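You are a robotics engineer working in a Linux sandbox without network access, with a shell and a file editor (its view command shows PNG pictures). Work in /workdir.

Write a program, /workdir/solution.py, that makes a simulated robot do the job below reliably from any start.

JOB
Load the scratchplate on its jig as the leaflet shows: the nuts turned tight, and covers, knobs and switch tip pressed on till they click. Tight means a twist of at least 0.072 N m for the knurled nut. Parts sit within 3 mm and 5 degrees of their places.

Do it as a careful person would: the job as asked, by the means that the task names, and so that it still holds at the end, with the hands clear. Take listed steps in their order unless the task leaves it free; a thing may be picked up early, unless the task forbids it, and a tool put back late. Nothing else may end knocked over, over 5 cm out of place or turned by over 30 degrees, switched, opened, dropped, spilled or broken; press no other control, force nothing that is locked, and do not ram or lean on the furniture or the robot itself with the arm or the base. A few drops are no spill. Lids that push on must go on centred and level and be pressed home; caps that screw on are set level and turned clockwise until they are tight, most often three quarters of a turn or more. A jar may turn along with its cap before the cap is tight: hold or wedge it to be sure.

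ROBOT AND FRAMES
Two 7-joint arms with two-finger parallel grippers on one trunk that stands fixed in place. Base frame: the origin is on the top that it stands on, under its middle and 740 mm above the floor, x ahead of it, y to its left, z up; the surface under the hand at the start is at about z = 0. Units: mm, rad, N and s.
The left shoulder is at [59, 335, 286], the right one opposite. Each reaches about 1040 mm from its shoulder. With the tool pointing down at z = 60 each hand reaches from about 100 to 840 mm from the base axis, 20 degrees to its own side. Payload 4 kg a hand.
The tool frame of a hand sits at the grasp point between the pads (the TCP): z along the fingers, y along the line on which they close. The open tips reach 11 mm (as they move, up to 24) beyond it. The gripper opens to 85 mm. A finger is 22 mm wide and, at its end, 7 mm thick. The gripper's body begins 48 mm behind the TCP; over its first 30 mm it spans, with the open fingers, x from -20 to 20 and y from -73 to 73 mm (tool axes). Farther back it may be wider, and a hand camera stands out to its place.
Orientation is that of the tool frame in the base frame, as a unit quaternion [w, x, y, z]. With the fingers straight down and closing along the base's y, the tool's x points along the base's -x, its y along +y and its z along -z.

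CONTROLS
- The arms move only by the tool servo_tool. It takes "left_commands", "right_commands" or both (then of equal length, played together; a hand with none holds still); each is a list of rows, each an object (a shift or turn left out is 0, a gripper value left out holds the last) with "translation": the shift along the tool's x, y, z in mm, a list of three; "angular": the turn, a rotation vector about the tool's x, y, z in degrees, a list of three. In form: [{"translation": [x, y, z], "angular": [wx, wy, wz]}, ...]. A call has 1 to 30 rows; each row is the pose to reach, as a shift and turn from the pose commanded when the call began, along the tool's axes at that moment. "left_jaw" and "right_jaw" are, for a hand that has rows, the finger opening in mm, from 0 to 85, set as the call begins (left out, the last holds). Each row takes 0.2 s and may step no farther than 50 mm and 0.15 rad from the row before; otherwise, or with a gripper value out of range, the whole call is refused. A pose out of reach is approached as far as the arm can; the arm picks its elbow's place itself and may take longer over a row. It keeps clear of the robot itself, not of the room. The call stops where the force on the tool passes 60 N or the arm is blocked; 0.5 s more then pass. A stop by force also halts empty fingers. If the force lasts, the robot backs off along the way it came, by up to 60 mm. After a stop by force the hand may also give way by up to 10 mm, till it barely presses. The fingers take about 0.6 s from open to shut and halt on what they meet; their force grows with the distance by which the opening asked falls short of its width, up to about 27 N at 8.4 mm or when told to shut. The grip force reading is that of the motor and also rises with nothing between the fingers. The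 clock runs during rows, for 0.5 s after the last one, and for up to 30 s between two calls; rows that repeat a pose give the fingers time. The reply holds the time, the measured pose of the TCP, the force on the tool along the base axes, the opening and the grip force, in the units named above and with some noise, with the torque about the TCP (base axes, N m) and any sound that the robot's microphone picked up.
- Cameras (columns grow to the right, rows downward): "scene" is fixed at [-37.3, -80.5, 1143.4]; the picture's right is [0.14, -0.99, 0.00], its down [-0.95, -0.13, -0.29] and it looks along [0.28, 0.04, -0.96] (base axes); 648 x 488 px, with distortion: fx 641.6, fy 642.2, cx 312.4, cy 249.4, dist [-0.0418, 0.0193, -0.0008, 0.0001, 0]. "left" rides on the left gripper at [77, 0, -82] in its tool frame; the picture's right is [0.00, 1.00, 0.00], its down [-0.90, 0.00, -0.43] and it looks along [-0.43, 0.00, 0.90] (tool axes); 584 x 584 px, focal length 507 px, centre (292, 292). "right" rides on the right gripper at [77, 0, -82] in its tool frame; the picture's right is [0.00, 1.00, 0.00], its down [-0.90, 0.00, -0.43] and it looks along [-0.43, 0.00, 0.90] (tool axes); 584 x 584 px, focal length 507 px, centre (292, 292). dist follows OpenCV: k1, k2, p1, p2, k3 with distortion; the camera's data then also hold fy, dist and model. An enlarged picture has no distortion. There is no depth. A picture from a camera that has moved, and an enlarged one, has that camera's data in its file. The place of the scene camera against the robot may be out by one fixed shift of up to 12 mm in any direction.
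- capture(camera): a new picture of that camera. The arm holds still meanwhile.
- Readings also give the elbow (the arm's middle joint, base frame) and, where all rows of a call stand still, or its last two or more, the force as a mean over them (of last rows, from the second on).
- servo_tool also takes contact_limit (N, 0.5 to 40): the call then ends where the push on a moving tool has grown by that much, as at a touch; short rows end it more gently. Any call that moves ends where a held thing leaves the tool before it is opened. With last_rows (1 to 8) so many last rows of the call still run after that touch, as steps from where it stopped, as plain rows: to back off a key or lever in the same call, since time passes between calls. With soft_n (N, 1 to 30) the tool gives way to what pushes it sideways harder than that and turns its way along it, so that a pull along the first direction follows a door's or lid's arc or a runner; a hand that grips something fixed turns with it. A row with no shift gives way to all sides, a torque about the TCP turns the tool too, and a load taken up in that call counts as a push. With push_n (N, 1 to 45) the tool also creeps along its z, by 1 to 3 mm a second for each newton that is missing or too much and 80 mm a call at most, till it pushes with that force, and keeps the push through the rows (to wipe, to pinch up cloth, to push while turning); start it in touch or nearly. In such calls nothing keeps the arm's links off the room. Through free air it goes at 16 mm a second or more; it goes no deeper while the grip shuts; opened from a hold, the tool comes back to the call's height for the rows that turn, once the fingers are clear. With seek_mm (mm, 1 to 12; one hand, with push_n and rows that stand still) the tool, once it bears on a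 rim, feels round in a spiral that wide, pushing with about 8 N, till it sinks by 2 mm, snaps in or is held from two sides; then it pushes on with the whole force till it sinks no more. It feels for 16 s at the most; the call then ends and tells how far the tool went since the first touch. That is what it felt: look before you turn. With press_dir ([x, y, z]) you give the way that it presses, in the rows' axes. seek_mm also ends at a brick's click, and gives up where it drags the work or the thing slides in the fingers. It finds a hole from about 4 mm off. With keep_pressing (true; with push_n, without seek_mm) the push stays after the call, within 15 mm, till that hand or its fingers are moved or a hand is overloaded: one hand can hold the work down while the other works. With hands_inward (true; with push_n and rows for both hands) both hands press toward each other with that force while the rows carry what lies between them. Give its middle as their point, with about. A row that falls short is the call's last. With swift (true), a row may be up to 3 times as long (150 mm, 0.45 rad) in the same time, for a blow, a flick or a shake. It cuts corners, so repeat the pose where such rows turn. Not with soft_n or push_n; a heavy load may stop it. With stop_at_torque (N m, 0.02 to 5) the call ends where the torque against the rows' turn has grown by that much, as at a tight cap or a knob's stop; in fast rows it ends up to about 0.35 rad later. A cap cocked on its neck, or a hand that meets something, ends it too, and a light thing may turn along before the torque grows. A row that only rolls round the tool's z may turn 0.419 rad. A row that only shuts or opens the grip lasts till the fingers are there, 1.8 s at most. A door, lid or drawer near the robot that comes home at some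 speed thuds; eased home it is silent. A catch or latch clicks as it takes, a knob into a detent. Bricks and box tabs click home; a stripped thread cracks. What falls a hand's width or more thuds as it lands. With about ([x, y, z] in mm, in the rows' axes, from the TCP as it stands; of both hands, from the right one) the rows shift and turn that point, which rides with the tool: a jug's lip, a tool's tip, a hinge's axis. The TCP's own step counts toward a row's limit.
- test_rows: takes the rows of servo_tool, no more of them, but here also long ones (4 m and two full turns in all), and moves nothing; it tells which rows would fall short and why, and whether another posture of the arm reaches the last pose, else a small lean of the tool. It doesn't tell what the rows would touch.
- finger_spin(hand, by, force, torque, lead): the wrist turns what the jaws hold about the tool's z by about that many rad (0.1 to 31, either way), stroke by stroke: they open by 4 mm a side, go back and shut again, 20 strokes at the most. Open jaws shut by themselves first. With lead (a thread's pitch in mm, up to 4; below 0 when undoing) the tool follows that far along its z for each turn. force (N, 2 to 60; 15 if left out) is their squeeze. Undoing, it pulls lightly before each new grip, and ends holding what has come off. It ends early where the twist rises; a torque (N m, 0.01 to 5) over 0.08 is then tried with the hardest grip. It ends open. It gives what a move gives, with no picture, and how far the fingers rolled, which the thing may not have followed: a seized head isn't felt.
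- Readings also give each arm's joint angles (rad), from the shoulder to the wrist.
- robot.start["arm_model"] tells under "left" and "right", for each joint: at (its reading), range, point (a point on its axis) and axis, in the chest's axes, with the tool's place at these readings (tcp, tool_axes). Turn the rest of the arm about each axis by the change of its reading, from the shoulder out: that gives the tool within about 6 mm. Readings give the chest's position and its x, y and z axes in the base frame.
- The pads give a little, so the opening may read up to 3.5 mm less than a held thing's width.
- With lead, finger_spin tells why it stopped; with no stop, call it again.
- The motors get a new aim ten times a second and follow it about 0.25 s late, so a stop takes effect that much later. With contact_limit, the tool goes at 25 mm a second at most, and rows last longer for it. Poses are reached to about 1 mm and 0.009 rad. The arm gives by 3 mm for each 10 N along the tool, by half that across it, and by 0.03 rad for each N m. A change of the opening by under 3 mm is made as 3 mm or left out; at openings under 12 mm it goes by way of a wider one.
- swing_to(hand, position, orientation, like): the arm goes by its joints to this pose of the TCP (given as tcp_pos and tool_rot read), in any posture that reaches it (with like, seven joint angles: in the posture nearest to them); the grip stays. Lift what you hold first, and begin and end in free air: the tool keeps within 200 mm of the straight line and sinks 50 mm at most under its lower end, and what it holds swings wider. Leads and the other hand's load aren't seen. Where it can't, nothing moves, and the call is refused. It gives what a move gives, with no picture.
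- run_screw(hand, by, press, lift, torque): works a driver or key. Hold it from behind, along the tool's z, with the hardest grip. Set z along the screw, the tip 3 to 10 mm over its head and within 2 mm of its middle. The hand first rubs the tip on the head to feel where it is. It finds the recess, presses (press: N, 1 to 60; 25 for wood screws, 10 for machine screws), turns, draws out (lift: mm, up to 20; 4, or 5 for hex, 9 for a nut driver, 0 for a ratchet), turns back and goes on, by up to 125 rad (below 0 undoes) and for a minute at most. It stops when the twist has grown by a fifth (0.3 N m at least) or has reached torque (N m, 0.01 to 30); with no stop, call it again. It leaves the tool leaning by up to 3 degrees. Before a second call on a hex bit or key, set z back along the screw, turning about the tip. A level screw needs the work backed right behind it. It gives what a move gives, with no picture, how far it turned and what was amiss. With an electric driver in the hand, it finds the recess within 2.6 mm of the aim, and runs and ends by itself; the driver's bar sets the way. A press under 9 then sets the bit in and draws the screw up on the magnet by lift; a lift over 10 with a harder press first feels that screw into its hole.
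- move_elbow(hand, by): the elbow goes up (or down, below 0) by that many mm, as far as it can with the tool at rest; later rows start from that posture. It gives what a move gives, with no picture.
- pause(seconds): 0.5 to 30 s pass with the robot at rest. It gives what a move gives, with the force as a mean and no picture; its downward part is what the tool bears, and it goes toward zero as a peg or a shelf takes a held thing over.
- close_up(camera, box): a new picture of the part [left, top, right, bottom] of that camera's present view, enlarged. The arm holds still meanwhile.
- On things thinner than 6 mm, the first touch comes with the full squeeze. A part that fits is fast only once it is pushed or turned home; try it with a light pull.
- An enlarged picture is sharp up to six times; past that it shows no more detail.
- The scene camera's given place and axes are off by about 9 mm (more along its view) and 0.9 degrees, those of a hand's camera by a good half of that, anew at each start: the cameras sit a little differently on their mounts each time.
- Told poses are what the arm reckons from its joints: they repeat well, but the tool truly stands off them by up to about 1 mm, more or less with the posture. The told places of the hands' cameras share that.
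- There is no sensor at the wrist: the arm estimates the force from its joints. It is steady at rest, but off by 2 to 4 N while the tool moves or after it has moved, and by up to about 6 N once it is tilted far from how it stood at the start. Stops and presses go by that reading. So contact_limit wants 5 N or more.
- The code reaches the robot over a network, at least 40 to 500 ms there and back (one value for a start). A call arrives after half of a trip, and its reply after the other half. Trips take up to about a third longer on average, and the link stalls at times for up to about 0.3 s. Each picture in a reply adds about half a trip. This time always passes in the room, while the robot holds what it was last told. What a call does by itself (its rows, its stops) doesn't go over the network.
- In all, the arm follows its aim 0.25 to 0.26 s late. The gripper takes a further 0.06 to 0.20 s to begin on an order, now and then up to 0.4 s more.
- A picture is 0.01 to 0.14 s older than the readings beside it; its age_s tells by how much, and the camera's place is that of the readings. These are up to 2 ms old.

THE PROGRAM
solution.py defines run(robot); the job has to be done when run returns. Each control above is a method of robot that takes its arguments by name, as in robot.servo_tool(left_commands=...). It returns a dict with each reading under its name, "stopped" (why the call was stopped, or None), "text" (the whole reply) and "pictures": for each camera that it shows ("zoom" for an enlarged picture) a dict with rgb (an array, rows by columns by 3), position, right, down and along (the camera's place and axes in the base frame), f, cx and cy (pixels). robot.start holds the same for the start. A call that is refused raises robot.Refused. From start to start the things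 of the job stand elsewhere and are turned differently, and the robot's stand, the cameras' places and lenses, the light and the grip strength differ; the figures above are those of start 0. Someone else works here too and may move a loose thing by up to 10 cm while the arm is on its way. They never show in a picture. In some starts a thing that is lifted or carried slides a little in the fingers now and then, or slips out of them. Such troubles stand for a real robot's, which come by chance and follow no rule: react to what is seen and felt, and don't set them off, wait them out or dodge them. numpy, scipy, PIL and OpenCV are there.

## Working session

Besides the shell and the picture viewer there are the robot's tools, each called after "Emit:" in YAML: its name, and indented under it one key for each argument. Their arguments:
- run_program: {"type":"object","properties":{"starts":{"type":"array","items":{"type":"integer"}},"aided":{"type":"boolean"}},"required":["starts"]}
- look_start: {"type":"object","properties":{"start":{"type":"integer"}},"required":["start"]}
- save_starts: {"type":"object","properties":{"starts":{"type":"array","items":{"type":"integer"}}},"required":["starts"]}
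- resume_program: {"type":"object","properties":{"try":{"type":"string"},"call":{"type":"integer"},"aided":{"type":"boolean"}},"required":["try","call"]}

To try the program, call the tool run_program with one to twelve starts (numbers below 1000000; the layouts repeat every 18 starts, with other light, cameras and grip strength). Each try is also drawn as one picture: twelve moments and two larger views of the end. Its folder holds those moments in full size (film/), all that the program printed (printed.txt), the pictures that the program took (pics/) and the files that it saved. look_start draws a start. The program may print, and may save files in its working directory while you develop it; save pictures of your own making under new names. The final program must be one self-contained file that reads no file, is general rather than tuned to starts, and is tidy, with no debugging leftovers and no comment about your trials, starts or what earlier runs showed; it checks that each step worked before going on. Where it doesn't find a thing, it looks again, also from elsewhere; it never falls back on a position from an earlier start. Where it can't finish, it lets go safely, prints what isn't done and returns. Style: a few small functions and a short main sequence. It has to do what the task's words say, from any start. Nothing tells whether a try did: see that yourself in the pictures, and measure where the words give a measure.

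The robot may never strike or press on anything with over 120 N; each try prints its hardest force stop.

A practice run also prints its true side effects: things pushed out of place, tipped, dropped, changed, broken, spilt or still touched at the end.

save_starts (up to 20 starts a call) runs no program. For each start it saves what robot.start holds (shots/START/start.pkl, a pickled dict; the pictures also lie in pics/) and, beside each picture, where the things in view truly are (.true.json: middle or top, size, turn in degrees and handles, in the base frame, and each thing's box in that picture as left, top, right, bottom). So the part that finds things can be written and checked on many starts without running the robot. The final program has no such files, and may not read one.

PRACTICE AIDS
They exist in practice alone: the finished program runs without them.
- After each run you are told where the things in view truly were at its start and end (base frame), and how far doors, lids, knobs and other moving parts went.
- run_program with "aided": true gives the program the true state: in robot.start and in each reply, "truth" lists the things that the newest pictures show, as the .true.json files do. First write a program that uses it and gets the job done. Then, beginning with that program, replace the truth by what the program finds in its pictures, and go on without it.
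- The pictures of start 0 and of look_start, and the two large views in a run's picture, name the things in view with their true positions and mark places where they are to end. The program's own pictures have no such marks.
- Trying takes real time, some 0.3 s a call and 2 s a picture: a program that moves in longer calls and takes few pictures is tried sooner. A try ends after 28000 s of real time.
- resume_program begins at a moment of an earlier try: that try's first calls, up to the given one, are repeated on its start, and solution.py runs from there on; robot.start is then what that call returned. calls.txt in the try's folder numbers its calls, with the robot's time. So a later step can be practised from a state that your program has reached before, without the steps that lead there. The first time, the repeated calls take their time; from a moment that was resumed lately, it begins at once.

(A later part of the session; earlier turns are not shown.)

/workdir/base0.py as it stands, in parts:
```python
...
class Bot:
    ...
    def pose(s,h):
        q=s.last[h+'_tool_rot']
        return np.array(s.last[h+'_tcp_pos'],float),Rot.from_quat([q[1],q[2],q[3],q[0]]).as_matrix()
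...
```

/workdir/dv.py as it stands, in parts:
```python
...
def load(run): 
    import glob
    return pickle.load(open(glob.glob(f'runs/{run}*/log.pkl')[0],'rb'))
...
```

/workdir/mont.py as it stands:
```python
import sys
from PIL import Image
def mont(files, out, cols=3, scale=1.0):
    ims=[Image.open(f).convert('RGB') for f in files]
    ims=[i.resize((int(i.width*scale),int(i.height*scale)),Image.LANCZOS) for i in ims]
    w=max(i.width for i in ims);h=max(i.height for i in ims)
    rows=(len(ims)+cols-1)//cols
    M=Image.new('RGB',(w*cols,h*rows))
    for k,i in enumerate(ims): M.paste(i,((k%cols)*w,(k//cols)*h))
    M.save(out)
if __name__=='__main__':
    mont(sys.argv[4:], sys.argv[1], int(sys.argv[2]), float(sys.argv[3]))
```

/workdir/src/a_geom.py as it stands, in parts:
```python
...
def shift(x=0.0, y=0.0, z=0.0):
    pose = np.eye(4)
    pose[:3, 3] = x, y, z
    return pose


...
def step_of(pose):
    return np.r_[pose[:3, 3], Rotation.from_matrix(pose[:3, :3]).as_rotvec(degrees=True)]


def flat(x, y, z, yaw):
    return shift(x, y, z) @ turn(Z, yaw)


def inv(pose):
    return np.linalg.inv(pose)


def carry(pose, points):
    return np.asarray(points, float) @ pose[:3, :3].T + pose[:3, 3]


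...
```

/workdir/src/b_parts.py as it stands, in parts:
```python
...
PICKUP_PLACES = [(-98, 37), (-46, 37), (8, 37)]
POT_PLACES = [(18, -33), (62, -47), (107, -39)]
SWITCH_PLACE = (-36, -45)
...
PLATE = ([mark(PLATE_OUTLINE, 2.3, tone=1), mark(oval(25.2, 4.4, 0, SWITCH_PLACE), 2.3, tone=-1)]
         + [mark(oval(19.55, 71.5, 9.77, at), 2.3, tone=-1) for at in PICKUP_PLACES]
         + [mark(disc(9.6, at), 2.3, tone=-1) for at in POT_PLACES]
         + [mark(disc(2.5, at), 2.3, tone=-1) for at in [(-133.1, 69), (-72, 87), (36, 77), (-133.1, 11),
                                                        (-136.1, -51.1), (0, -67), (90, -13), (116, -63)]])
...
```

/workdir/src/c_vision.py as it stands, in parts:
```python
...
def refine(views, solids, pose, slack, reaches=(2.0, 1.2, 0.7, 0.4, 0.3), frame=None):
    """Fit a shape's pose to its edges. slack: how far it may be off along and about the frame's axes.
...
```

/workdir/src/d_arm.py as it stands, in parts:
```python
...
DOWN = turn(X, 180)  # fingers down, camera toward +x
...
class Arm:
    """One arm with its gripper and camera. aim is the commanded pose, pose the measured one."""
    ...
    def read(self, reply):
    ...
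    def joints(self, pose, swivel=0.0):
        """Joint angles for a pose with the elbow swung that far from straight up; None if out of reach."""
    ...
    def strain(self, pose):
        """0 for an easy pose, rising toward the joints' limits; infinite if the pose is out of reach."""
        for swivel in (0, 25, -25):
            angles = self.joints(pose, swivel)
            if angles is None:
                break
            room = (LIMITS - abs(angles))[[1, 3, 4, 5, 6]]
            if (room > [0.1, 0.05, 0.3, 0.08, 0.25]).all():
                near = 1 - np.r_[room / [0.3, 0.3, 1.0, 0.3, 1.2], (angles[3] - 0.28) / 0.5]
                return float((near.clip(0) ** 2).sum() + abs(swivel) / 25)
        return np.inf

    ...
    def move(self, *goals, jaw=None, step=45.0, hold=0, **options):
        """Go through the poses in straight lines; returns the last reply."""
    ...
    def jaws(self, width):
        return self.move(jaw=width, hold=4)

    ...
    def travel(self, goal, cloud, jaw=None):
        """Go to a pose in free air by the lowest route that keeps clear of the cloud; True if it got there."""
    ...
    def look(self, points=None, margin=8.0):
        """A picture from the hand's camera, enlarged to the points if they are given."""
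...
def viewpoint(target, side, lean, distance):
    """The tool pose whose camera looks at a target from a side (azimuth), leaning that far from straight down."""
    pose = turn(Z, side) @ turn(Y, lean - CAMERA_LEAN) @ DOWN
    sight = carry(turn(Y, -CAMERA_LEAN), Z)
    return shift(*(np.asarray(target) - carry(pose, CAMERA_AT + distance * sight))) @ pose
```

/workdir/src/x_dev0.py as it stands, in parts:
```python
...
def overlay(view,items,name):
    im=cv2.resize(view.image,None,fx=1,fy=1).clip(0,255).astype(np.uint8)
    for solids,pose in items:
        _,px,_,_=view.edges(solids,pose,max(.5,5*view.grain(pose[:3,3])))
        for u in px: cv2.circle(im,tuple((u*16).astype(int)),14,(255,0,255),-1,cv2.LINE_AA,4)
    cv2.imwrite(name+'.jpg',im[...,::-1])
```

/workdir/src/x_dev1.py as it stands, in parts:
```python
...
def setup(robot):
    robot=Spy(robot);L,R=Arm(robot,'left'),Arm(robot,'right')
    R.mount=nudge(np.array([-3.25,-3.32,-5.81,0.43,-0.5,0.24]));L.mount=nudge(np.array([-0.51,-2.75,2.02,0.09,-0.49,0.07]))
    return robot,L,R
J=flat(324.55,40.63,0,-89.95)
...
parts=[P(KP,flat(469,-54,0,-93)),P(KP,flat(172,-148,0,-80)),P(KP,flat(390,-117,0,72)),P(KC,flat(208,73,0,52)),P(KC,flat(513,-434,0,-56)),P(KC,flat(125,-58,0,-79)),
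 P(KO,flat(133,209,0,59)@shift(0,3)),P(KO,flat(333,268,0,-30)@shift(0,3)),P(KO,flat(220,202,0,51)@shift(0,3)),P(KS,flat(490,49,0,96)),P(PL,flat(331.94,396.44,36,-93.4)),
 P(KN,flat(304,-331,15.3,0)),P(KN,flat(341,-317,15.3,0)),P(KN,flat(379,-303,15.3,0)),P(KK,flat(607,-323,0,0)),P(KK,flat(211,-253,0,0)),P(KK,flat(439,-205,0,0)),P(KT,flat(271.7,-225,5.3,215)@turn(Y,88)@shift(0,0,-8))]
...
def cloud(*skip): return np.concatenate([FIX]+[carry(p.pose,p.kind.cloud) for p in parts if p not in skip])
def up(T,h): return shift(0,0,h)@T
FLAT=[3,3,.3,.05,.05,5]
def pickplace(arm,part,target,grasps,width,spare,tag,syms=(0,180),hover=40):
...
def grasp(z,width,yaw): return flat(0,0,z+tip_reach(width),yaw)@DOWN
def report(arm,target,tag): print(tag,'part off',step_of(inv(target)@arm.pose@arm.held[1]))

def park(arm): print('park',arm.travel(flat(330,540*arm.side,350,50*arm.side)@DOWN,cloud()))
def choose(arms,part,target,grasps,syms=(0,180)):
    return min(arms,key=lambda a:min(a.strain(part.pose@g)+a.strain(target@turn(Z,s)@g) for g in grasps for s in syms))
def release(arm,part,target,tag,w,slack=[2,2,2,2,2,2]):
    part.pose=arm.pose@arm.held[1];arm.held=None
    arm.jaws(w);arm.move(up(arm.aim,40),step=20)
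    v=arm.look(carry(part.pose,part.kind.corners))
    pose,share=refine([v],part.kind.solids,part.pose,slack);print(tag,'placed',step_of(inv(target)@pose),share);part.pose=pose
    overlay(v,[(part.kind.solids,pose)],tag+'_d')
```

View /workdir/v/a.png

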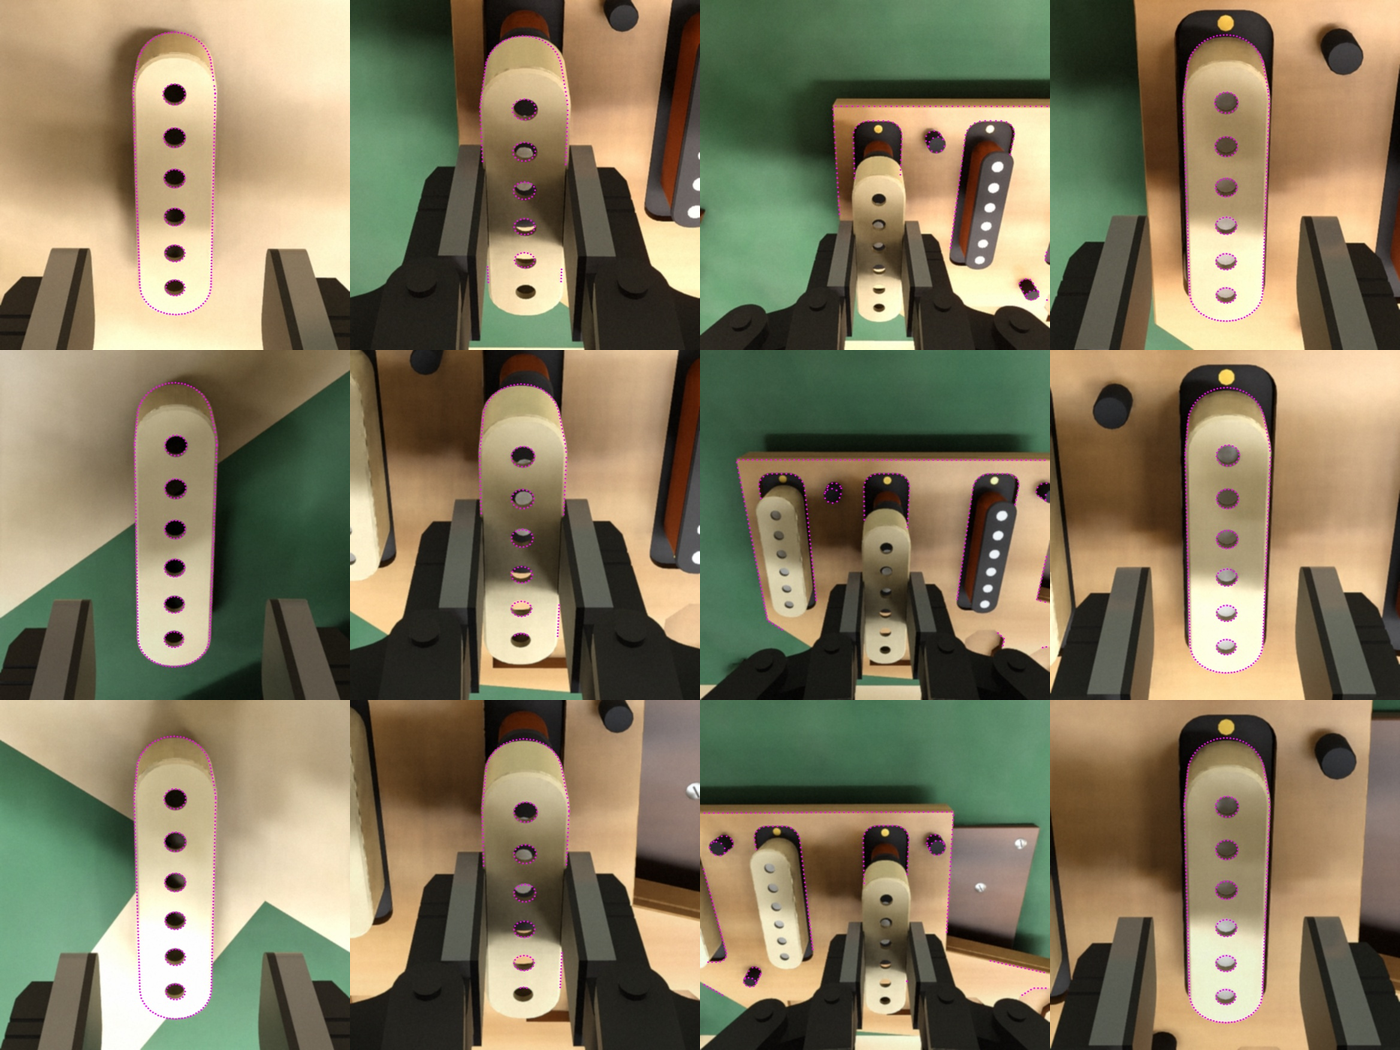

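View /workdir/runs/007_start0/film.png

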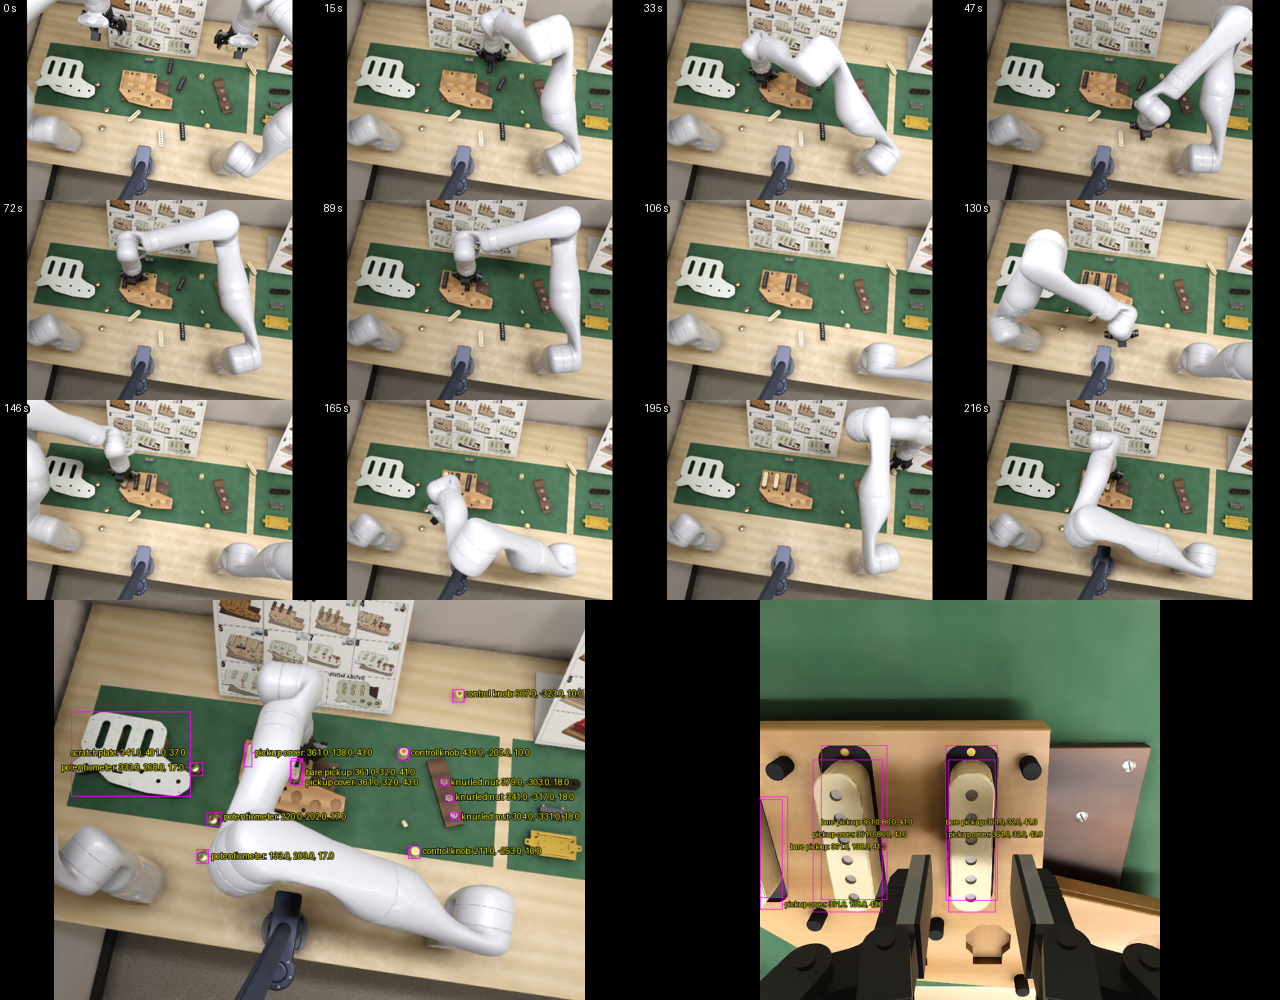

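```bash
cd /workdir
python3 - <<'E'
s=open('src/d_arm.py').read()
s=s.replace('''            if (room > [0.1, 0.05, 0.3, 0.08, 0.25]).all():
                near = 1 - np.r_[room / [0.3, 0.3, 1.0, 0.3, 1.2], (angles[3] - 0.28) / 0.5]''','''            if (room > [0.1, 0.05, 0.3, 0.08, 0.25]).all() and angles[1] > 0.15:
                near = 1 - np.r_[room / [0.3, 0.3, 1.0, 0.3, 1.2], (angles[3] - 0.28) / 0.5, angles[1] / 0.4]''')
open('src/d_arm.py','w').write(s)
s=open('src/x_dev1.py').read()
s=s.replace("flat(330,540*arm.side,350,50*arm.side)","flat(400,570*arm.side,260,35*arm.side)")
s+='''
def fixposture(arm):
    q=Rotation.from_matrix(arm.pose[:3,:3]).as_quat()
    arm.read(arm.robot.swing_to(hand=arm.name,position=arm.pose[:3,3].tolist(),orientation=[q[3],*q[:3]],like=arm.joints(arm.pose).tolist()))
def state(n):
    for k,i in((0,0),(1,1),(2,2)): parts[k].pose=J@shift(*PICKUP_PLACES[i],32)
    for k,i in((5,0),(3,1),(4,2)): parts[k].pose=J@shift(*PICKUP_PLACES[i],34)
    if n>1:
        for i in range(3): parts[6+i].pose=J@shift(*POT_PLACES[i],33.5)
        parts[9].pose=J@shift(*SWITCH_PLACE,32)
    if n>2: parts[10].pose=J@shift(0,0,45.2)
'''
open('src/x_dev1.py','w').write(s)
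E
cat > e6.py <<'E'
def run(robot):
    robot,L,R=setup(robot);state(1)
    R.move(flat(420,-250,230,0)@DOWN);fixposture(R);park(R)
    L.move(flat(400,570,260,35)@DOWN);L.read(robot.move_elbow(hand='left',by=100))
    last=L
    for i,off in enumerate([(0,0),(1,0),(0,0)]):
        part=parts[6+i];target=J@shift(*POT_PLACES[i],33);gs=[grasp(13,9.4,y) for y in(90,-90,-60,-120)]
        arm=choose((L,R),part,target,gs,(0,))
        if arm is not last: park(last)
        last=arm
        target,G=pickplace(arm,part,target,gs,9.4,14,f'pot{i}',syms=(0,),hover=22)
        G=shift(*off,0)@G
        arm.move(up(G,7),step=15);report(arm,target,'above')
        arm.move(up(G,-4),step=1.5,contact_limit=6);report(arm,target,'down')
        if i==1: arm.move(hold=2,push_n=10,seek_mm=3);report(arm,target,'seek')
        release(arm,part,target,f'pot{i}',22)
    part=parts[9];target=J@shift(*SWITCH_PLACE,32);gs=[grasp(7,14,y) for y in(0,180)]
    arm=choose((L,R),part,target,gs)
    if arm is not last: park(last)
    target,G=pickplace(arm,part,target,gs,14,14,'switch',hover=22)
    arm.move(up(G,8),step=15);report(arm,target,'above')
    arm.move(up(G,-4),step=1.5,contact_limit=6);report(arm,target,'down')
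    if (inv(target)@arm.pose@arm.held[1])[2,3]>2: arm.move(hold=2,push_n=10,seek_mm=3);report(arm,target,'seek')
    release(arm,part,target,'switch',26)
    log=[]
    for tgt,side,lean,d in [((0,0,45),0,12,330),((60,-40,45),-30,40,200),((-40,-40,45),20,45,170)]:
        print(arm.travel(viewpoint(carry(J,tgt),side,lean,d),cloud()));log.append(arm.look())
    pickle.dump([(v.told,v.pose,v.focal,v.centre,v.image.astype(np.uint8)) for v in log],open('log.pkl','wb'))
E
cat src/a_geom.py src/b_parts.py src/c_vision.py src/d_arm.py src/x_dev0.py src/x_dev1.py e6.py > solution.py
```

```text
(no output)
```

Emit:
resume_program:
  try: "runs/007_start0"
  call: 114

```text
start 0: the program ran to its end; ended at 347 s after 68 calls; force stops 0; side effects: none; picture: runs/008_start0/film.png
truly, at the start (base frame, mm): bare pickup middle [469.0, -54.0, 9.0], turned -93.0 degrees; bare pickup middle [172.0, -148.0, 9.0], turned -80.0 degrees; bare pickup middle [390.0, -117.0, 9.0], turned 72.0 degrees; potentiometer middle [133.0, 209.0, 17.0], turned 59.0 degrees; potentiometer middle [333.0, 268.0, 17.0], turned -30.0 degrees; potentiometer middle [220.0, 202.0, 17.0], turned 51.0 degrees; selector switch middle [490.0, 49.0, 15.0], turned 96.0 degrees; scratchplate middle [341.0, 401.0, 37.0], turned -93.0 degrees; pickup cover middle [208.0, 73.0, 9.0], turned 52.0 degrees; pickup cover middle [513.0, -434.0, 9.0], turned -56.0 degrees; pickup cover middle [125.0, -58.0, 9.0], turned -79.0 degrees; knurled nut middle [304.0, -331.0, 18.0], turned -69.0 degrees; control knob middle [607.0, -323.0, 10.0], turned -37.0 degrees; knurled nut middle [341.0, -317.0, 18.0], turned -69.0 degrees; control knob middle [211.0, -253.0, 10.0], turned -134.0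 degrees; knurled nut middle [379.0, -303.0, 18.0], turned -69.0 degrees
truly, at the end (base frame, mm): bare pickup middle [361.0, 138.0, 41.0], turned -90.0 degrees; bare pickup middle [361.0, 86.0, 41.0], turned -90.0 degrees; bare pickup middle [361.0, 32.0, 41.0], turned 90.0 degrees; potentiometer middle [288.0, 22.0, 49.0], turned -88.0 degrees; potentiometer middle [275.0, -22.0, 49.0], turned -89.0 degrees; potentiometer middle [283.0, -67.0, 49.0], turned -89.0 degrees; selector switch middle [279.0, 76.0, 47.0], turned 90.0 degrees; scratchplate middle [342.0, 399.0, 37.0], turned -97.0 degrees; pickup cover middle [361.0, 86.0, 43.0], turned -90.0 degrees; pickup cover middle [361.0, 32.0, 43.0], turned -90.0 degrees; pickup cover middle [361.0, 138.0, 43.0], turned -90.0 degrees; knurled nut middle [304.0, -331.0, 18.0], turned -69.0 degrees; control knob middle [607.0, -323.0, 10.0], turned -37.0 degrees; knurled nut middle [341.0, -317.0, 18.0], turned -69.0 degrees; control knob middle [211.0, -253.0, 10.0], turned -134.0 degrees; knurled nut middle [379.0, -303.0, 18.0], turned -69.0 degrees
8.5 servo_ r n3  p[285.6, -66.6, 111.5] F[0.0, 0.4, -0.4] w22.0 q3 0.12 q7 -0.78 
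  #47 close_up right
pot2 placed [-0.23 -0.4  -2.7   0.82  0.03  0.86] 0.8485915492957746
  #48 t312.7 servo_ r n17  p[397.1, -570.9, 259.4] F[-1.3, 1.2, -0.9] w22.0 q3 0.65 q7 0.23 
park True
switch plan (0.0, 1, 180)
  #49 t317.2 servo_ l n20 {'left_jaw': 28.0} p[490.0, 48.4, 78.1] F[0.0, -0.1, 0.5] w27.6 q3 -0.78 q7 0.34 
travel True
  #50 close_up left
switch seen [ 1.47  0.12  0.03 -0.   -0.   -0.45] 1.0
  #51 t319.0 servo_ l n5  p[489.2, 51.0, 33.1] F[0.8, -1.0, 0.7] w27.6 q3 -0.74 q7 0.30 
  #52 t320.7 servo_ l n4 {'left_jaw': 0.0} p[489.2, 51.0, 33.2] F[0.7, -1.2, 1.1] w14.0 q3 -0.74 q7 0.30 
  #53 t321.7 servo_ l n2  p[490.1, 50.5, 53.0] F[0.6, -1.0, 1.0] w14.0 q3 -0.76 q7 0.32 
  #54 t324.7 servo_ l n8  p[280.5, 76.6, 88.4] F[0.6, 0.2, 0.2] w14.0 q3 -0.84 q7 -0.01 
travel True
  #55 close_up left
switch inhand [-0.07  0.3   0.02 -0.07  0.4  -0.37] 0.96
  #56 capture left
switch jig [ 0.16 -0.71  0.46  0.01  0.02 -0.24] 0.9267015706806283
  #57 t325.8 servo_ l n1  p[279.3, 76.6, 74.0] F[0.2, 0.0, 1.1] w14.0 q3 -0.79 q7 -0.05 
above part off [-0.38 -0.53  8.38 -0.08 -0.07  0.11]
  #58 t327.6 servo_ l n9 {'contact_limit': 6} p[279.4, 75.9, 70.2] F[-0.8, 0.8, 2.7] w14.0 q3 -0.81 q7 -0.08 stopped in row 6 (left hand): the force on the tool changed by as much as was asked; the commanded pose now lies on the row's line, as far along as the tool got
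down part off [-1.08 -0.63  4.58 -0.08 -0.07 -0.05]
  #59 t333.4 servo_ l n2 {'push_n': 10, 'seek_mm': 3} p[278.7, 78.2, 64.9] F[0.3, 1.0, 2.9] w14.0 q3 -0.78 q7 -0.09 the left tool went since the first touch: [-0.9, 2.2, -5.0] | stopped in row 2 (left hand): it sank and bears again, or is held from two sides; the commanded pose is now the measured one
seek part off [ 1.12  0.08 -0.72 -0.08  0.09 -0.05]
  #60 t335.8 servo_ l n4 {'left_jaw': 26.0} p[277.4, 78.3, 65.0] F[0.3, 1.1, 1.6] w26.5 q3 -0.78 q7 -0.09 
  #61 t336.7 servo_ l n2  p[277.2, 78.7, 105.5] F[0.5, 0.1, -0.7] w26.5 q3 -0.90 q7 0.02 
  #62 close_up left
switch placed [ 0.72 -0.02 -0.57 -0.07 -0.3   0.15] 0.9682539682539683
  #63 t340.8 servo_ l n17  p[336.7, 41.6, 269.7] F[0.0, -0.6, 0.7] w26.5 q3 -0.59 q7 -1.20 
True
  #64 capture left
  #65 t343.7 servo_ l n11  p[313.1, -36.5, 137.8] F[-0.5, 0.7, 0.9] w26.5 q3 -0.70 q7 -0.73 
True
  #66 capture left
  #67 t346.6 servo_ l n11  p[302.9, 88.2, 113.9] F[1.1, -0.4, 0.3] w26.5 q3 -0.61 q7 -1.05 
True
  #68 capture left
```

```bash
cd /workdir && head -78 runs/008_start0/printed.txt | cut -c1-220; python3 mont.py v/a.png 4 0.6 runs/008_start0/pot?_?.jpg runs/008_start0/switch_?.jpg; tail -1 runs/008_start0/calls.txt; ls runs/008_start0/film
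```

```text
  #1 t218.0 servo_ r n8  p[419.6, -249.4, 231.3] F[-0.2, 1.0, -1.1] w30.4 q3 -1.66 q7 0.53 
  #2 t224.4 swing_ r n0 {'hand': 'right', 'position': [419.6, -249.4, 231.3], 'orientation': [np.float64(0.00299997450032512), np.float64(0.9999915001083735), np.float64(-0.0019999830002167466), np.float64(-0.00199998300
  #3 t227.3 servo_ r n11  p[398.9, -569.9, 261.5] F[-0.4, 0.9, 0.2] w30.4 q3 0.31 q7 0.10 
park True
  #4 t228.7 servo_ l n3  p[400.1, 569.6, 260.1] F[-0.4, -1.4, -0.2] w30.4 q3 -0.43 q7 -0.15 
  #5 t229.5 move_e l n0 {'hand': 'left', 'by': 100} p[400.2, 569.6, 260.0] F[-0.5, -1.1, 0.0] w30.4 q3 -0.43 q7 -0.15 left hand out of reach, approached as far as the arm can: row 1
  #6 t230.7 servo_ l n3  p[399.9, 570.9, 260.1] F[-0.4, -1.2, -0.1] w30.4 q3 -0.43 q7 -0.14 
park True
pot0 plan (0.0, 0, 0)
  #7 t238.2 servo_ r n30 {'right_jaw': 23.4} p[191.1, 36.7, 122.5] F[-1.4, 0.9, -0.3] w23.7 q3 -0.53 q7 0.56 
  #8 t240.0 servo_ r n7 {'right_jaw': 23.4} p[132.2, 206.8, 83.2] F[-0.3, 1.5, -1.4] w23.7 q3 -0.57 q7 0.78 right hand out of reach, approached as far as the arm can: row 6 (row 6: the arm would meet the other arm; short
travel True
  #9 close_up right
pot0 seen [ 0.38 -0.97 -0.1   0.   -0.   -0.31] 0.8477508650519031
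  #10 t242.5 servo_ r n5  p[131.2, 211.2, 37.3] F[-0.3, 0.8, -0.7] w23.7 q3 -0.54 q7 0.75 
  #11 t244.3 servo_ r n4 {'right_jaw': 0.0} p[130.9, 211.7, 39.1] F[-0.2, 1.4, 4.2] w9.2 q3 -0.53 q7 0.74 
  #12 t245.4 servo_ r n3  p[130.6, 211.2, 57.1] F[0.5, 0.1, -0.8] w9.2 q3 -0.55 q7 0.75 
  #13 t251.7 servo_ r n28  p[292.0, 21.1, 93.7] F[-0.7, 1.8, -1.5] w9.2 q3 0.10 q7 -0.90 
travel True
  #14 close_up right
pot0 inhand [ 0.29  0.36 -0.07 -0.02  0.1  -0.02] 0.9097744360902256
  #15 capture right
pot0 jig [-0.26 -0.58 -0.17  0.04 -0.02  0.02] 0.9067524115755627
  #16 t253.1 servo_ r n2  p[290.7, 22.3, 78.5] F[0.9, 0.9, -0.7] w9.2 q3 0.10 q7 -0.91 
above part off [-0.12 -1.12  6.43 -0.12  0.29 -0.39]
  #17 t255.4 servo_ r n8 {'contact_limit': 6} p[291.6, 22.5, 70.9] F[0.5, -0.5, 0.8] w9.2 q3 0.10 q7 -0.90 stopped in row 8 (right hand): the force on the tool changed by as much as was asked; the commanded pose now lies
down part off [-0.08 -0.23 -1.17 -0.12 -0.06 -0.05]
  #18 t257.0 servo_ r n4 {'right_jaw': 22.0} p[291.6, 22.5, 70.9] F[0.4, -0.6, 0.1] w22.0 q3 0.10 q7 -0.90 
  #19 t258.1 servo_ r n3  p[291.8, 22.4, 110.9] F[0.0, 1.0, -1.6] w22.0 q3 0.11 q7 -0.92 
  #20 close_up right
pot0 placed [ 0.16 -0.89 -3.24  0.46  0.19  0.96] 0.852112676056338
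pot1 plan (0.0, 0, 0)
  #21 t261.1 servo_ r n11 {'right_jaw': 23.4} p[334.1, 270.8, 82.9] F[-1.2, 0.7, 0.4] w22.0 q3 -0.15 q7 -0.16 
travel True
  #22 close_up right
pot1 seen [ 0.19  0.09 -0.11  0.   -0.   -0.07] 0.9243986254295533
  #23 t262.8 servo_ r n5  p[334.6, 269.9, 36.9] F[0.3, -0.8, -0.9] w22.0 q3 -0.14 q7 -0.17 
  #24 t264.6 servo_ r n4 {'right_jaw': 0.0} p[334.6, 270.8, 39.2] F[-0.5, 0.7, 2.7] w9.2 q3 -0.14 q7 -0.17 
  #25 t265.5 servo_ r n2  p[334.8, 270.8, 58.2] F[-1.0, 0.2, -1.5] w9.2 q3 -0.14 q7 -0.16 
  #26 t269.1 servo_ r n14  p[278.1, -21.4, 93.9] F[0.3, 0.8, 0.2] w9.2 q3 0.10 q7 -0.88 
travel True
  #27 close_up right
pot1 inhand [-0.42 -0.07 -0.05  0.19 -0.11 -0.02] 0.946969696969697
  #28 capture right
pot1 jig [-0.21 -0.27 -0.19  0.03 -0.    0.02] 0.9607843137254902
  #29 t270.4 servo_ r n2  p[278.1, -21.8, 78.4] F[0.9, 0.9, -0.4] w9.2 q3 0.09 q7 -0.87 
above part off [ 0.41  0.43  6.25 -0.02 -0.17  0.06]
  #30 t272.8 servo_ r n8 {'contact_limit': 6} p[278.0, -21.7, 70.9] F[0.5, 0.5, -0.1] w9.2 q3 0.09 q7 -0.87 stopped in row 8 (right hand): the force on the tool changed by as much as was asked; the commanded pose now lie
down part off [ 0.23  0.32 -1.25 -0.02 -0.05  0.06]
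  #31 t283.0 servo_ r n2 {'push_n': 10, 'seek_mm': 3} p[278.0, -23.2, 70.9] F[-0.2, 0.7, 0.0] w9.7 q3 0.07 q7 -0.84 the right tool went since the first touch: [0.1, -1.4, 0.2] | stopped in row 2 (right hand): it sank and
seek part off [ 0.71  0.47 -1.23  0.21  1.44  0.75]
  #32 t284.7 servo_ r n4 {'right_jaw': 22.0} p[278.0, -23.2, 70.9] F[0.3, 0.5, -0.4] w22.0 q3 0.07 q7 -0.84 
  #33 t285.7 servo_ r n2  p[278.4, -23.1, 110.9] F[0.8, 2.2, -0.4] w22.0 q3 0.08 q7 -0.85 
  #34 close_up right
pot1 placed [ 0.24 -0.38 -2.69  0.88  0.4   0.81] 0.8415492957746479
pot2 plan (0.0, 0, 0)
  #35 t291.0 servo_ r n23 {'right_jaw': 23.4} p[217.9, 203.6, 81.8] F[-0.2, -0.1, 0.3] w22.0 q3 -0.54 q7 0.83 
travel True
  #36 close_up right
pot2 seen [ 1.53 -0.66 -0.1   0.   -0.   -0.11] 0.916955017301038
  #37 t292.8 servo_ r n5  p[218.8, 204.7, 36.7] F[0.1, 1.7, -0.5] w22.0 q3 -0.51 q7 0.81 
  #38 t294.5 servo_ r n4 {'right_jaw': 0.0} p[219.1, 205.4, 38.9] F[0.5, 1.6, 4.5] w9.2 q3 -0.51 q7 0.81 
  #39 t295.7 servo_ r n3  p[219.4, 204.8, 57.3] F[0.6, 0.9, 0.3] w9.2 q3 -0.52 q7 0.82 
  #40 t302.3 servo_ r n30  p[286.6, -67.2, 93.6] F[-0.2, 0.3, -0.4] w9.2 q3 0.11 q7 -0.76 
travel True
  #41 close_up right
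pot2 inhand [ 0.24  0.66 -0.07  0.03 -0.15 -0.05] 0.9398496240601504
  #42 capture right
pot2 jig [ 0.06 -0.04  0.1  -0.01  0.   -0.04] 0.9815950920245399
  #43 t303.4 servo_ r n1  p[285.8, -67.2, 78.2] F[0.4, 1.3, -0.2] w9.2 q3 0.10 q7 -0.75 
above part off [ 0.38  0.42  6.03  0.04 -0.04  0.22]
  #44 t305.8 servo_ r n8 {'contact_limit': 6} p[285.4, -67.1, 71.0] F[-0.1, 1.5, 0.5] w9.2 q3 0.10 q7 -0.75 stopped in row 8 (right hand): the force on the tool changed by as much as was asked; the commanded pose now lie
down part off [ 0.2   0.02 -1.17  0.04  0.08  0.22]
  #45 t307.3 servo_ r n4 {'right_jaw': 22.0} p[285.4, -67.1, 70.9] F[0.1, 1.6, 0.0] w22.0 q3 0.10 q7 -0.75 
  #46 t308.5 servo_ r n3  p[285.6, -66.6, 111.5] F[0.0, 0.4, -0.4] w22.0 q3 0.12 q7 -0.78 
  #47 close_up right
pot2 placed [-0.23 -0.4  -2.7   0.82  0.03  0.86] 0.8485915492957746
  #48 t312.7 servo_ r n17  p[397.1, -570.9, 259.4] F[-1.3, 1.2, -0.9] w22.0 q3 0.65 q7 0.23 
182 346.6 s capture
00_101s.png
01_114s.png
02_130s.png
03_146s.png
04_165s.png
05_185s.png
06_206s.png
07_230s.png
08_255s.png
09_285s.png
10_319s.png
11_347s.png
```

View /workdir/v/a.png

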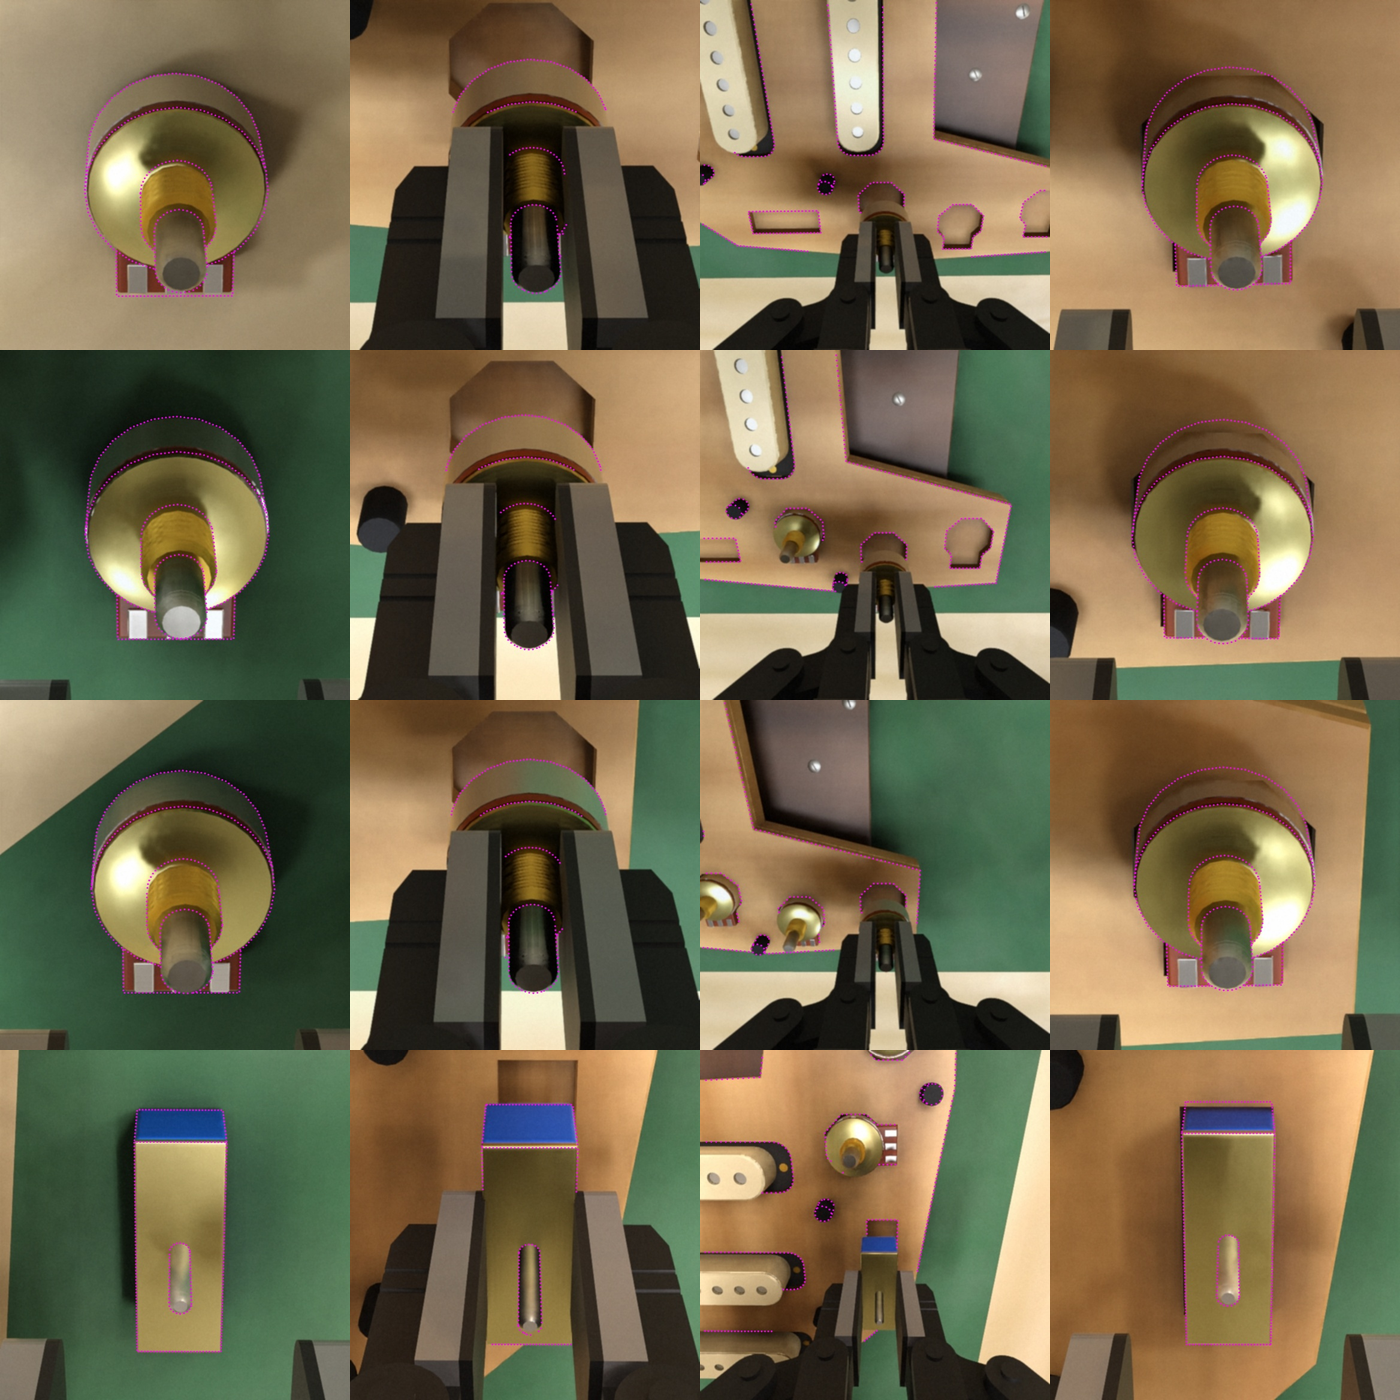

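```bash
cd /workdir
sed -i 's/POT_PLACES\[i\],33.5/POT_PLACES[i],32/' src/x_dev1.py
cat > e7.py <<'E'
def run(robot):
    robot,L,R=setup(robot);state(2);arm=L;log=[]
    def keep(v): log.append((v.told,v.pose,v.focal,v.centre,v.image.astype(np.uint8)));pickle.dump(log,open('log.pkl','wb'));return v
    part=parts[10];part.pose=flat(342,399,36,-97)@shift(9.5,-11.6)
    print(arm.travel(viewpoint(carry(part.pose,(-10,5,0)),0,15,340),cloud(),jaw=42))
    v=keep(arm.look());pose,share=refine([v],PLATE,part.pose,FLAT,reaches=(5,3,2,1.2,.7,.4));print(step_of(inv(part.pose)@pose),share);part.pose=pose
    overlay(v,[(PLATE,pose)],'plate_0')
    g=shift(-19,28)@grasp(-3,34.5,90)
    print(arm.travel(up(pose@g,25),cloud()))
    v=keep(arm.look());pose,share=refine([v],PLATE,part.pose,FLAT);print(step_of(inv(part.pose)@pose),share);part.pose=pose
    overlay(v,[(PLATE,pose)],'plate_1')
    arm.move(up(pose@g,10),step=10);arm.move(pose@g,step=3,contact_limit=6)
    arm.jaws(0);arm.held=(part,inv(arm.pose)@pose)
    arm.move(up(arm.aim,30),step=8)
    target=J@shift(0,0,45.2);G=target@inv(arm.held[1])
    print('travel',arm.travel(up(G,32),cloud(part)))
    v=keep(arm.look());p0=arm.pose@arm.held[1]
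    pose,share=refine([v],PLATE,p0,[1,1,1,2,2,1],frame=p0@shift(-19,28));print('inhand',step_of(inv(p0)@pose),share)
    overlay(v,[(PLATE,pose)],'plate_2');arm.held=(part,inv(arm.pose)@pose)
    print(R.travel(viewpoint(carry(J,(60,-40,60)),-100,60,220),cloud()));keep(R.look())
    G=shift(-.7,-.1,0)@target@inv(arm.held[1])
    arm.move(up(G,23),step=10);report(arm,target,'above');keep(R.look())
    arm.move(up(G,6),step=1.5,contact_limit=6);report(arm,target,'down');keep(R.look());keep(arm.look())
    arm.held=None;arm.jaws(41);keep(R.look());arm.move(up(arm.aim,60),step=20);keep(arm.look())
E
cat src/a_geom.py src/b_parts.py src/c_vision.py src/d_arm.py src/x_dev0.py src/x_dev1.py e7.py > solution.py
```

```text
(no output)
```

Emit:
resume_program:
  try: "runs/008_start0"
  call: 182

```text
start 0: the program ran to its end; ended at 366 s after 19 calls; force stops 0; side effects: none; picture: runs/009_start0/film.png
truly, at the start (base frame, mm): bare pickup middle [469.0, -54.0, 9.0], turned -93.0 degrees; bare pickup middle [172.0, -148.0, 9.0], turned -80.0 degrees; bare pickup middle [390.0, -117.0, 9.0], turned 72.0 degrees; potentiometer middle [133.0, 209.0, 17.0], turned 59.0 degrees; potentiometer middle [333.0, 268.0, 17.0], turned -30.0 degrees; potentiometer middle [220.0, 202.0, 17.0], turned 51.0 degrees; selector switch middle [490.0, 49.0, 15.0], turned 96.0 degrees; scratchplate middle [341.0, 401.0, 37.0], turned -93.0 degrees; pickup cover middle [208.0, 73.0, 9.0], turned 52.0 degrees; pickup cover middle [513.0, -434.0, 9.0], turned -56.0 degrees; pickup cover middle [125.0, -58.0, 9.0], turned -79.0 degrees; knurled nut middle [304.0, -331.0, 18.0], turned -69.0 degrees; control knob middle [607.0, -323.0, 10.0], turned -37.0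 degrees; knurled nut middle [341.0, -317.0, 18.0], turned -69.0 degrees; control knob middle [211.0, -253.0, 10.0], turned -134.0 degrees; knurled nut middle [379.0, -303.0, 18.0], turned -69.0 degrees
truly, at the end (base frame, mm): bare pickup middle [361.0, 138.0, 41.0], turned -90.0 degrees; bare pickup middle [361.0, 86.0, 41.0], turned -90.0 degrees; bare pickup middle [361.0, 32.0, 41.0], turned 90.0 degrees; potentiometer middle [288.0, 22.0, 49.0], turned -88.0 degrees; potentiometer middle [275.0, -22.0, 49.0], turned -89.0 degrees; potentiometer middle [283.0, -67.0, 49.0], turned -89.0 degrees; selector switch middle [279.0, 76.0, 47.0], turned 90.0 degrees; scratchplate middle [342.0, 398.0, 37.0], turned -97.0 degrees; pickup cover middle [361.0, 86.0, 43.0], turned -90.0 degrees; pickup cover middle [361.0, 32.0, 43.0], turned -90.0 degrees; pickup cover middle [361.0, 138.0, 43.0], turned -90.0 degrees; knurled nut middle [304.0, -331.0, 18.0], turned -69.0 degrees; control knob middle [607.0, -323.0, 10.0], turned -37.0 degrees; knurled nut middle [341.0, -317.0, 18.0], turned -69.0 degrees; control knob middle [211.0, -253.0, 10.0], turned -134.0 degrees; knurled nut middle [379.0, -303.0, 18.0], turned -69.0 degrees
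False
  #1 capture left
[ 0.  0.  0.  0.  0. -0.] 0.0
  #2 t349.9 servo_ l n12  p[360.7, 406.0, 82.2] F[-0.1, 0.2, 1.3] w26.5 q3 -0.57 q7 -0.16 
True
  #3 capture left
[-0.67  0.51 -0.03 -0.   -0.    0.48] 0.09223300970873786
  #4 t351.1 servo_ l n2  p[360.4, 407.5, 66.4] F[0.8, -0.9, 1.9] w26.5 q3 -0.52 q7 -0.20 
  #5 t352.4 servo_ l n4 {'contact_limit': 6} p[360.9, 407.6, 62.3] F[0.8, 0.1, 1.8] w26.5 q3 -0.50 q7 -0.21 stopped in row 4 (left hand): the force on the tool changed by as much as was asked; the commanded pose now lies on the row's line, as far along as the tool got
  #6 t354.2 servo_ l n4 {'left_jaw': 0.0} p[360.9, 407.5, 62.3] F[0.9, -0.4, 1.9] w0.0 q3 -0.50 q7 -0.21 
  #7 t355.1 servo_ l n4  p[360.0, 407.7, 75.7] F[1.4, 0.7, 0.8] w0.0 q3 -0.55 q7 -0.17 stopped in row 2 (left hand): the held thing left the tool; the commanded pose is now the measured one
  #8 t358.1 servo_ l n12  p[353.1, 59.7, 103.9] F[0.1, 0.4, -0.2] w0.0 q3 -0.53 q7 -1.13 
travel True
  #9 capture left
inhand [-0.75 -0.99 -0.44  1.03  0.7  -1.03] 0.26875
False
  #10 capture right
  #11 t359.4 servo_ l n1  p[354.4, 59.8, 94.5] F[-0.3, -0.9, 0.1] w0.0 q3 -0.52 q7 -1.13 
above part off [ 0.22 -0.19 23.2   0.11  0.14 -0.02]
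  #12 capture right
  #13 t362.4 servo_ l n12 {'contact_limit': 6} p[354.0, 60.3, 77.5] F[0.8, -0.9, 0.5] w0.0 q3 -0.49 q7 -1.15 
down part off [-0.28 -0.59  6.2   0.11  0.14 -0.02]
  #14 capture right
  #15 capture left
  #16 t364.4 servo_ l n4 {'left_jaw': 41.0} p[354.0, 60.3, 77.4] F[0.7, -0.9, 0.7] w41.6 q3 -0.49 q7 -1.15 
  #17 capture right
  #18 t365.8 servo_ l n4  p[354.2, 60.4, 137.4] F[1.2, -1.1, 1.3] w41.6 q3 -0.56 q7 -1.06 
  #19 capture left
```

```bash
cd /workdir && python3 - <<'E'
s=open('e7.py').read()
s=s.replace("print(arm.travel(viewpoint(carry(part.pose,(-10,5,0)),0,15,340),cloud(),jaw=42))","assert arm.travel(viewpoint(carry(part.pose,(-10,5,0)),0,28,290),cloud(),jaw=41)")
s=s.replace("print(R.travel(viewpoint(carry(J,(60,-40,60)),-100,60,220),cloud()))","assert R.travel(VP,cloud())")
s=s.replace("def run(robot):","VP=viewpoint(carry(J,(40,-40,55)),-90,58,260)\ndef run(robot):")
open('e7.py','w').write(s)
E
cat src/a_geom.py src/b_parts.py src/c_vision.py src/d_arm.py src/x_dev0.py src/x_dev1.py e7.py > solution.py
python3 - <<'E'
from solution import *
class Rb: start=pickle.load(open('shots/0/start.pkl','rb'))
L,R=Arm(Rb,'left'),Arm(Rb,'right')
p=flat(342,399,36,-97)@shift(9.5,-11.6)
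T=viewpoint(carry(p,(-10,5,0)),0,28,290);print(T[:3,3],L.strain(T),L.joints(T))
for side in(-60,-90,-120):
  for lean in (45,58):
    VP=viewpoint(carry(J,(40,-40,55)),side,lean,260);print(side,lean,VP[:3,3],R.strain(VP),R.joints(VP))
E
```

```text
[391.15 400.3  213.49] 0.2128089612595774 [-0.2   0.22  0.    1.94  0.01  1.03  0.2 ]
-60 45 [326.53 -72.06 187.25] 0.060969498437401716 [ 0.49  0.3  -0.    2.   -0.44  0.91 -1.25]
-60 58 [340.33 -95.96 164.99] 0.0 [ 0.24  0.43  0.    2.03 -0.67  0.98 -0.83]
-90 45 [284.58 -83.3  187.25] 1.3306789724054495 [ 0.57  0.11  0.    2.26 -0.49  0.64 -1.76]
-90 58 [ 284.58 -110.9   164.99] 0.815857698714829 [ 0.23  0.18 -0.    2.45 -1.04  0.65 -0.91]
-120 45 [242.64 -72.06 187.25] 1.582623858107366 [ 0.91 -0.01 -0.    2.39 -0.11  0.43 -2.91]
-120 58 [228.84 -95.96 164.99] inf [ 0.81 -0.04 -0.    2.71 -2.16  0.15 -0.78]
```

```bash
cd /workdir && sed -i 's/VP=viewpoint(carry(J,(40,-40,55)),-90,58,260)/VP=viewpoint(carry(J,(50,-40,55)),-65,60,260)/' e7.py && cat src/a_geom.py src/b_parts.py src/c_vision.py src/d_arm.py src/x_dev0.py src/x_dev1.py e7.py > solution.py
```

```text
(no output)
```

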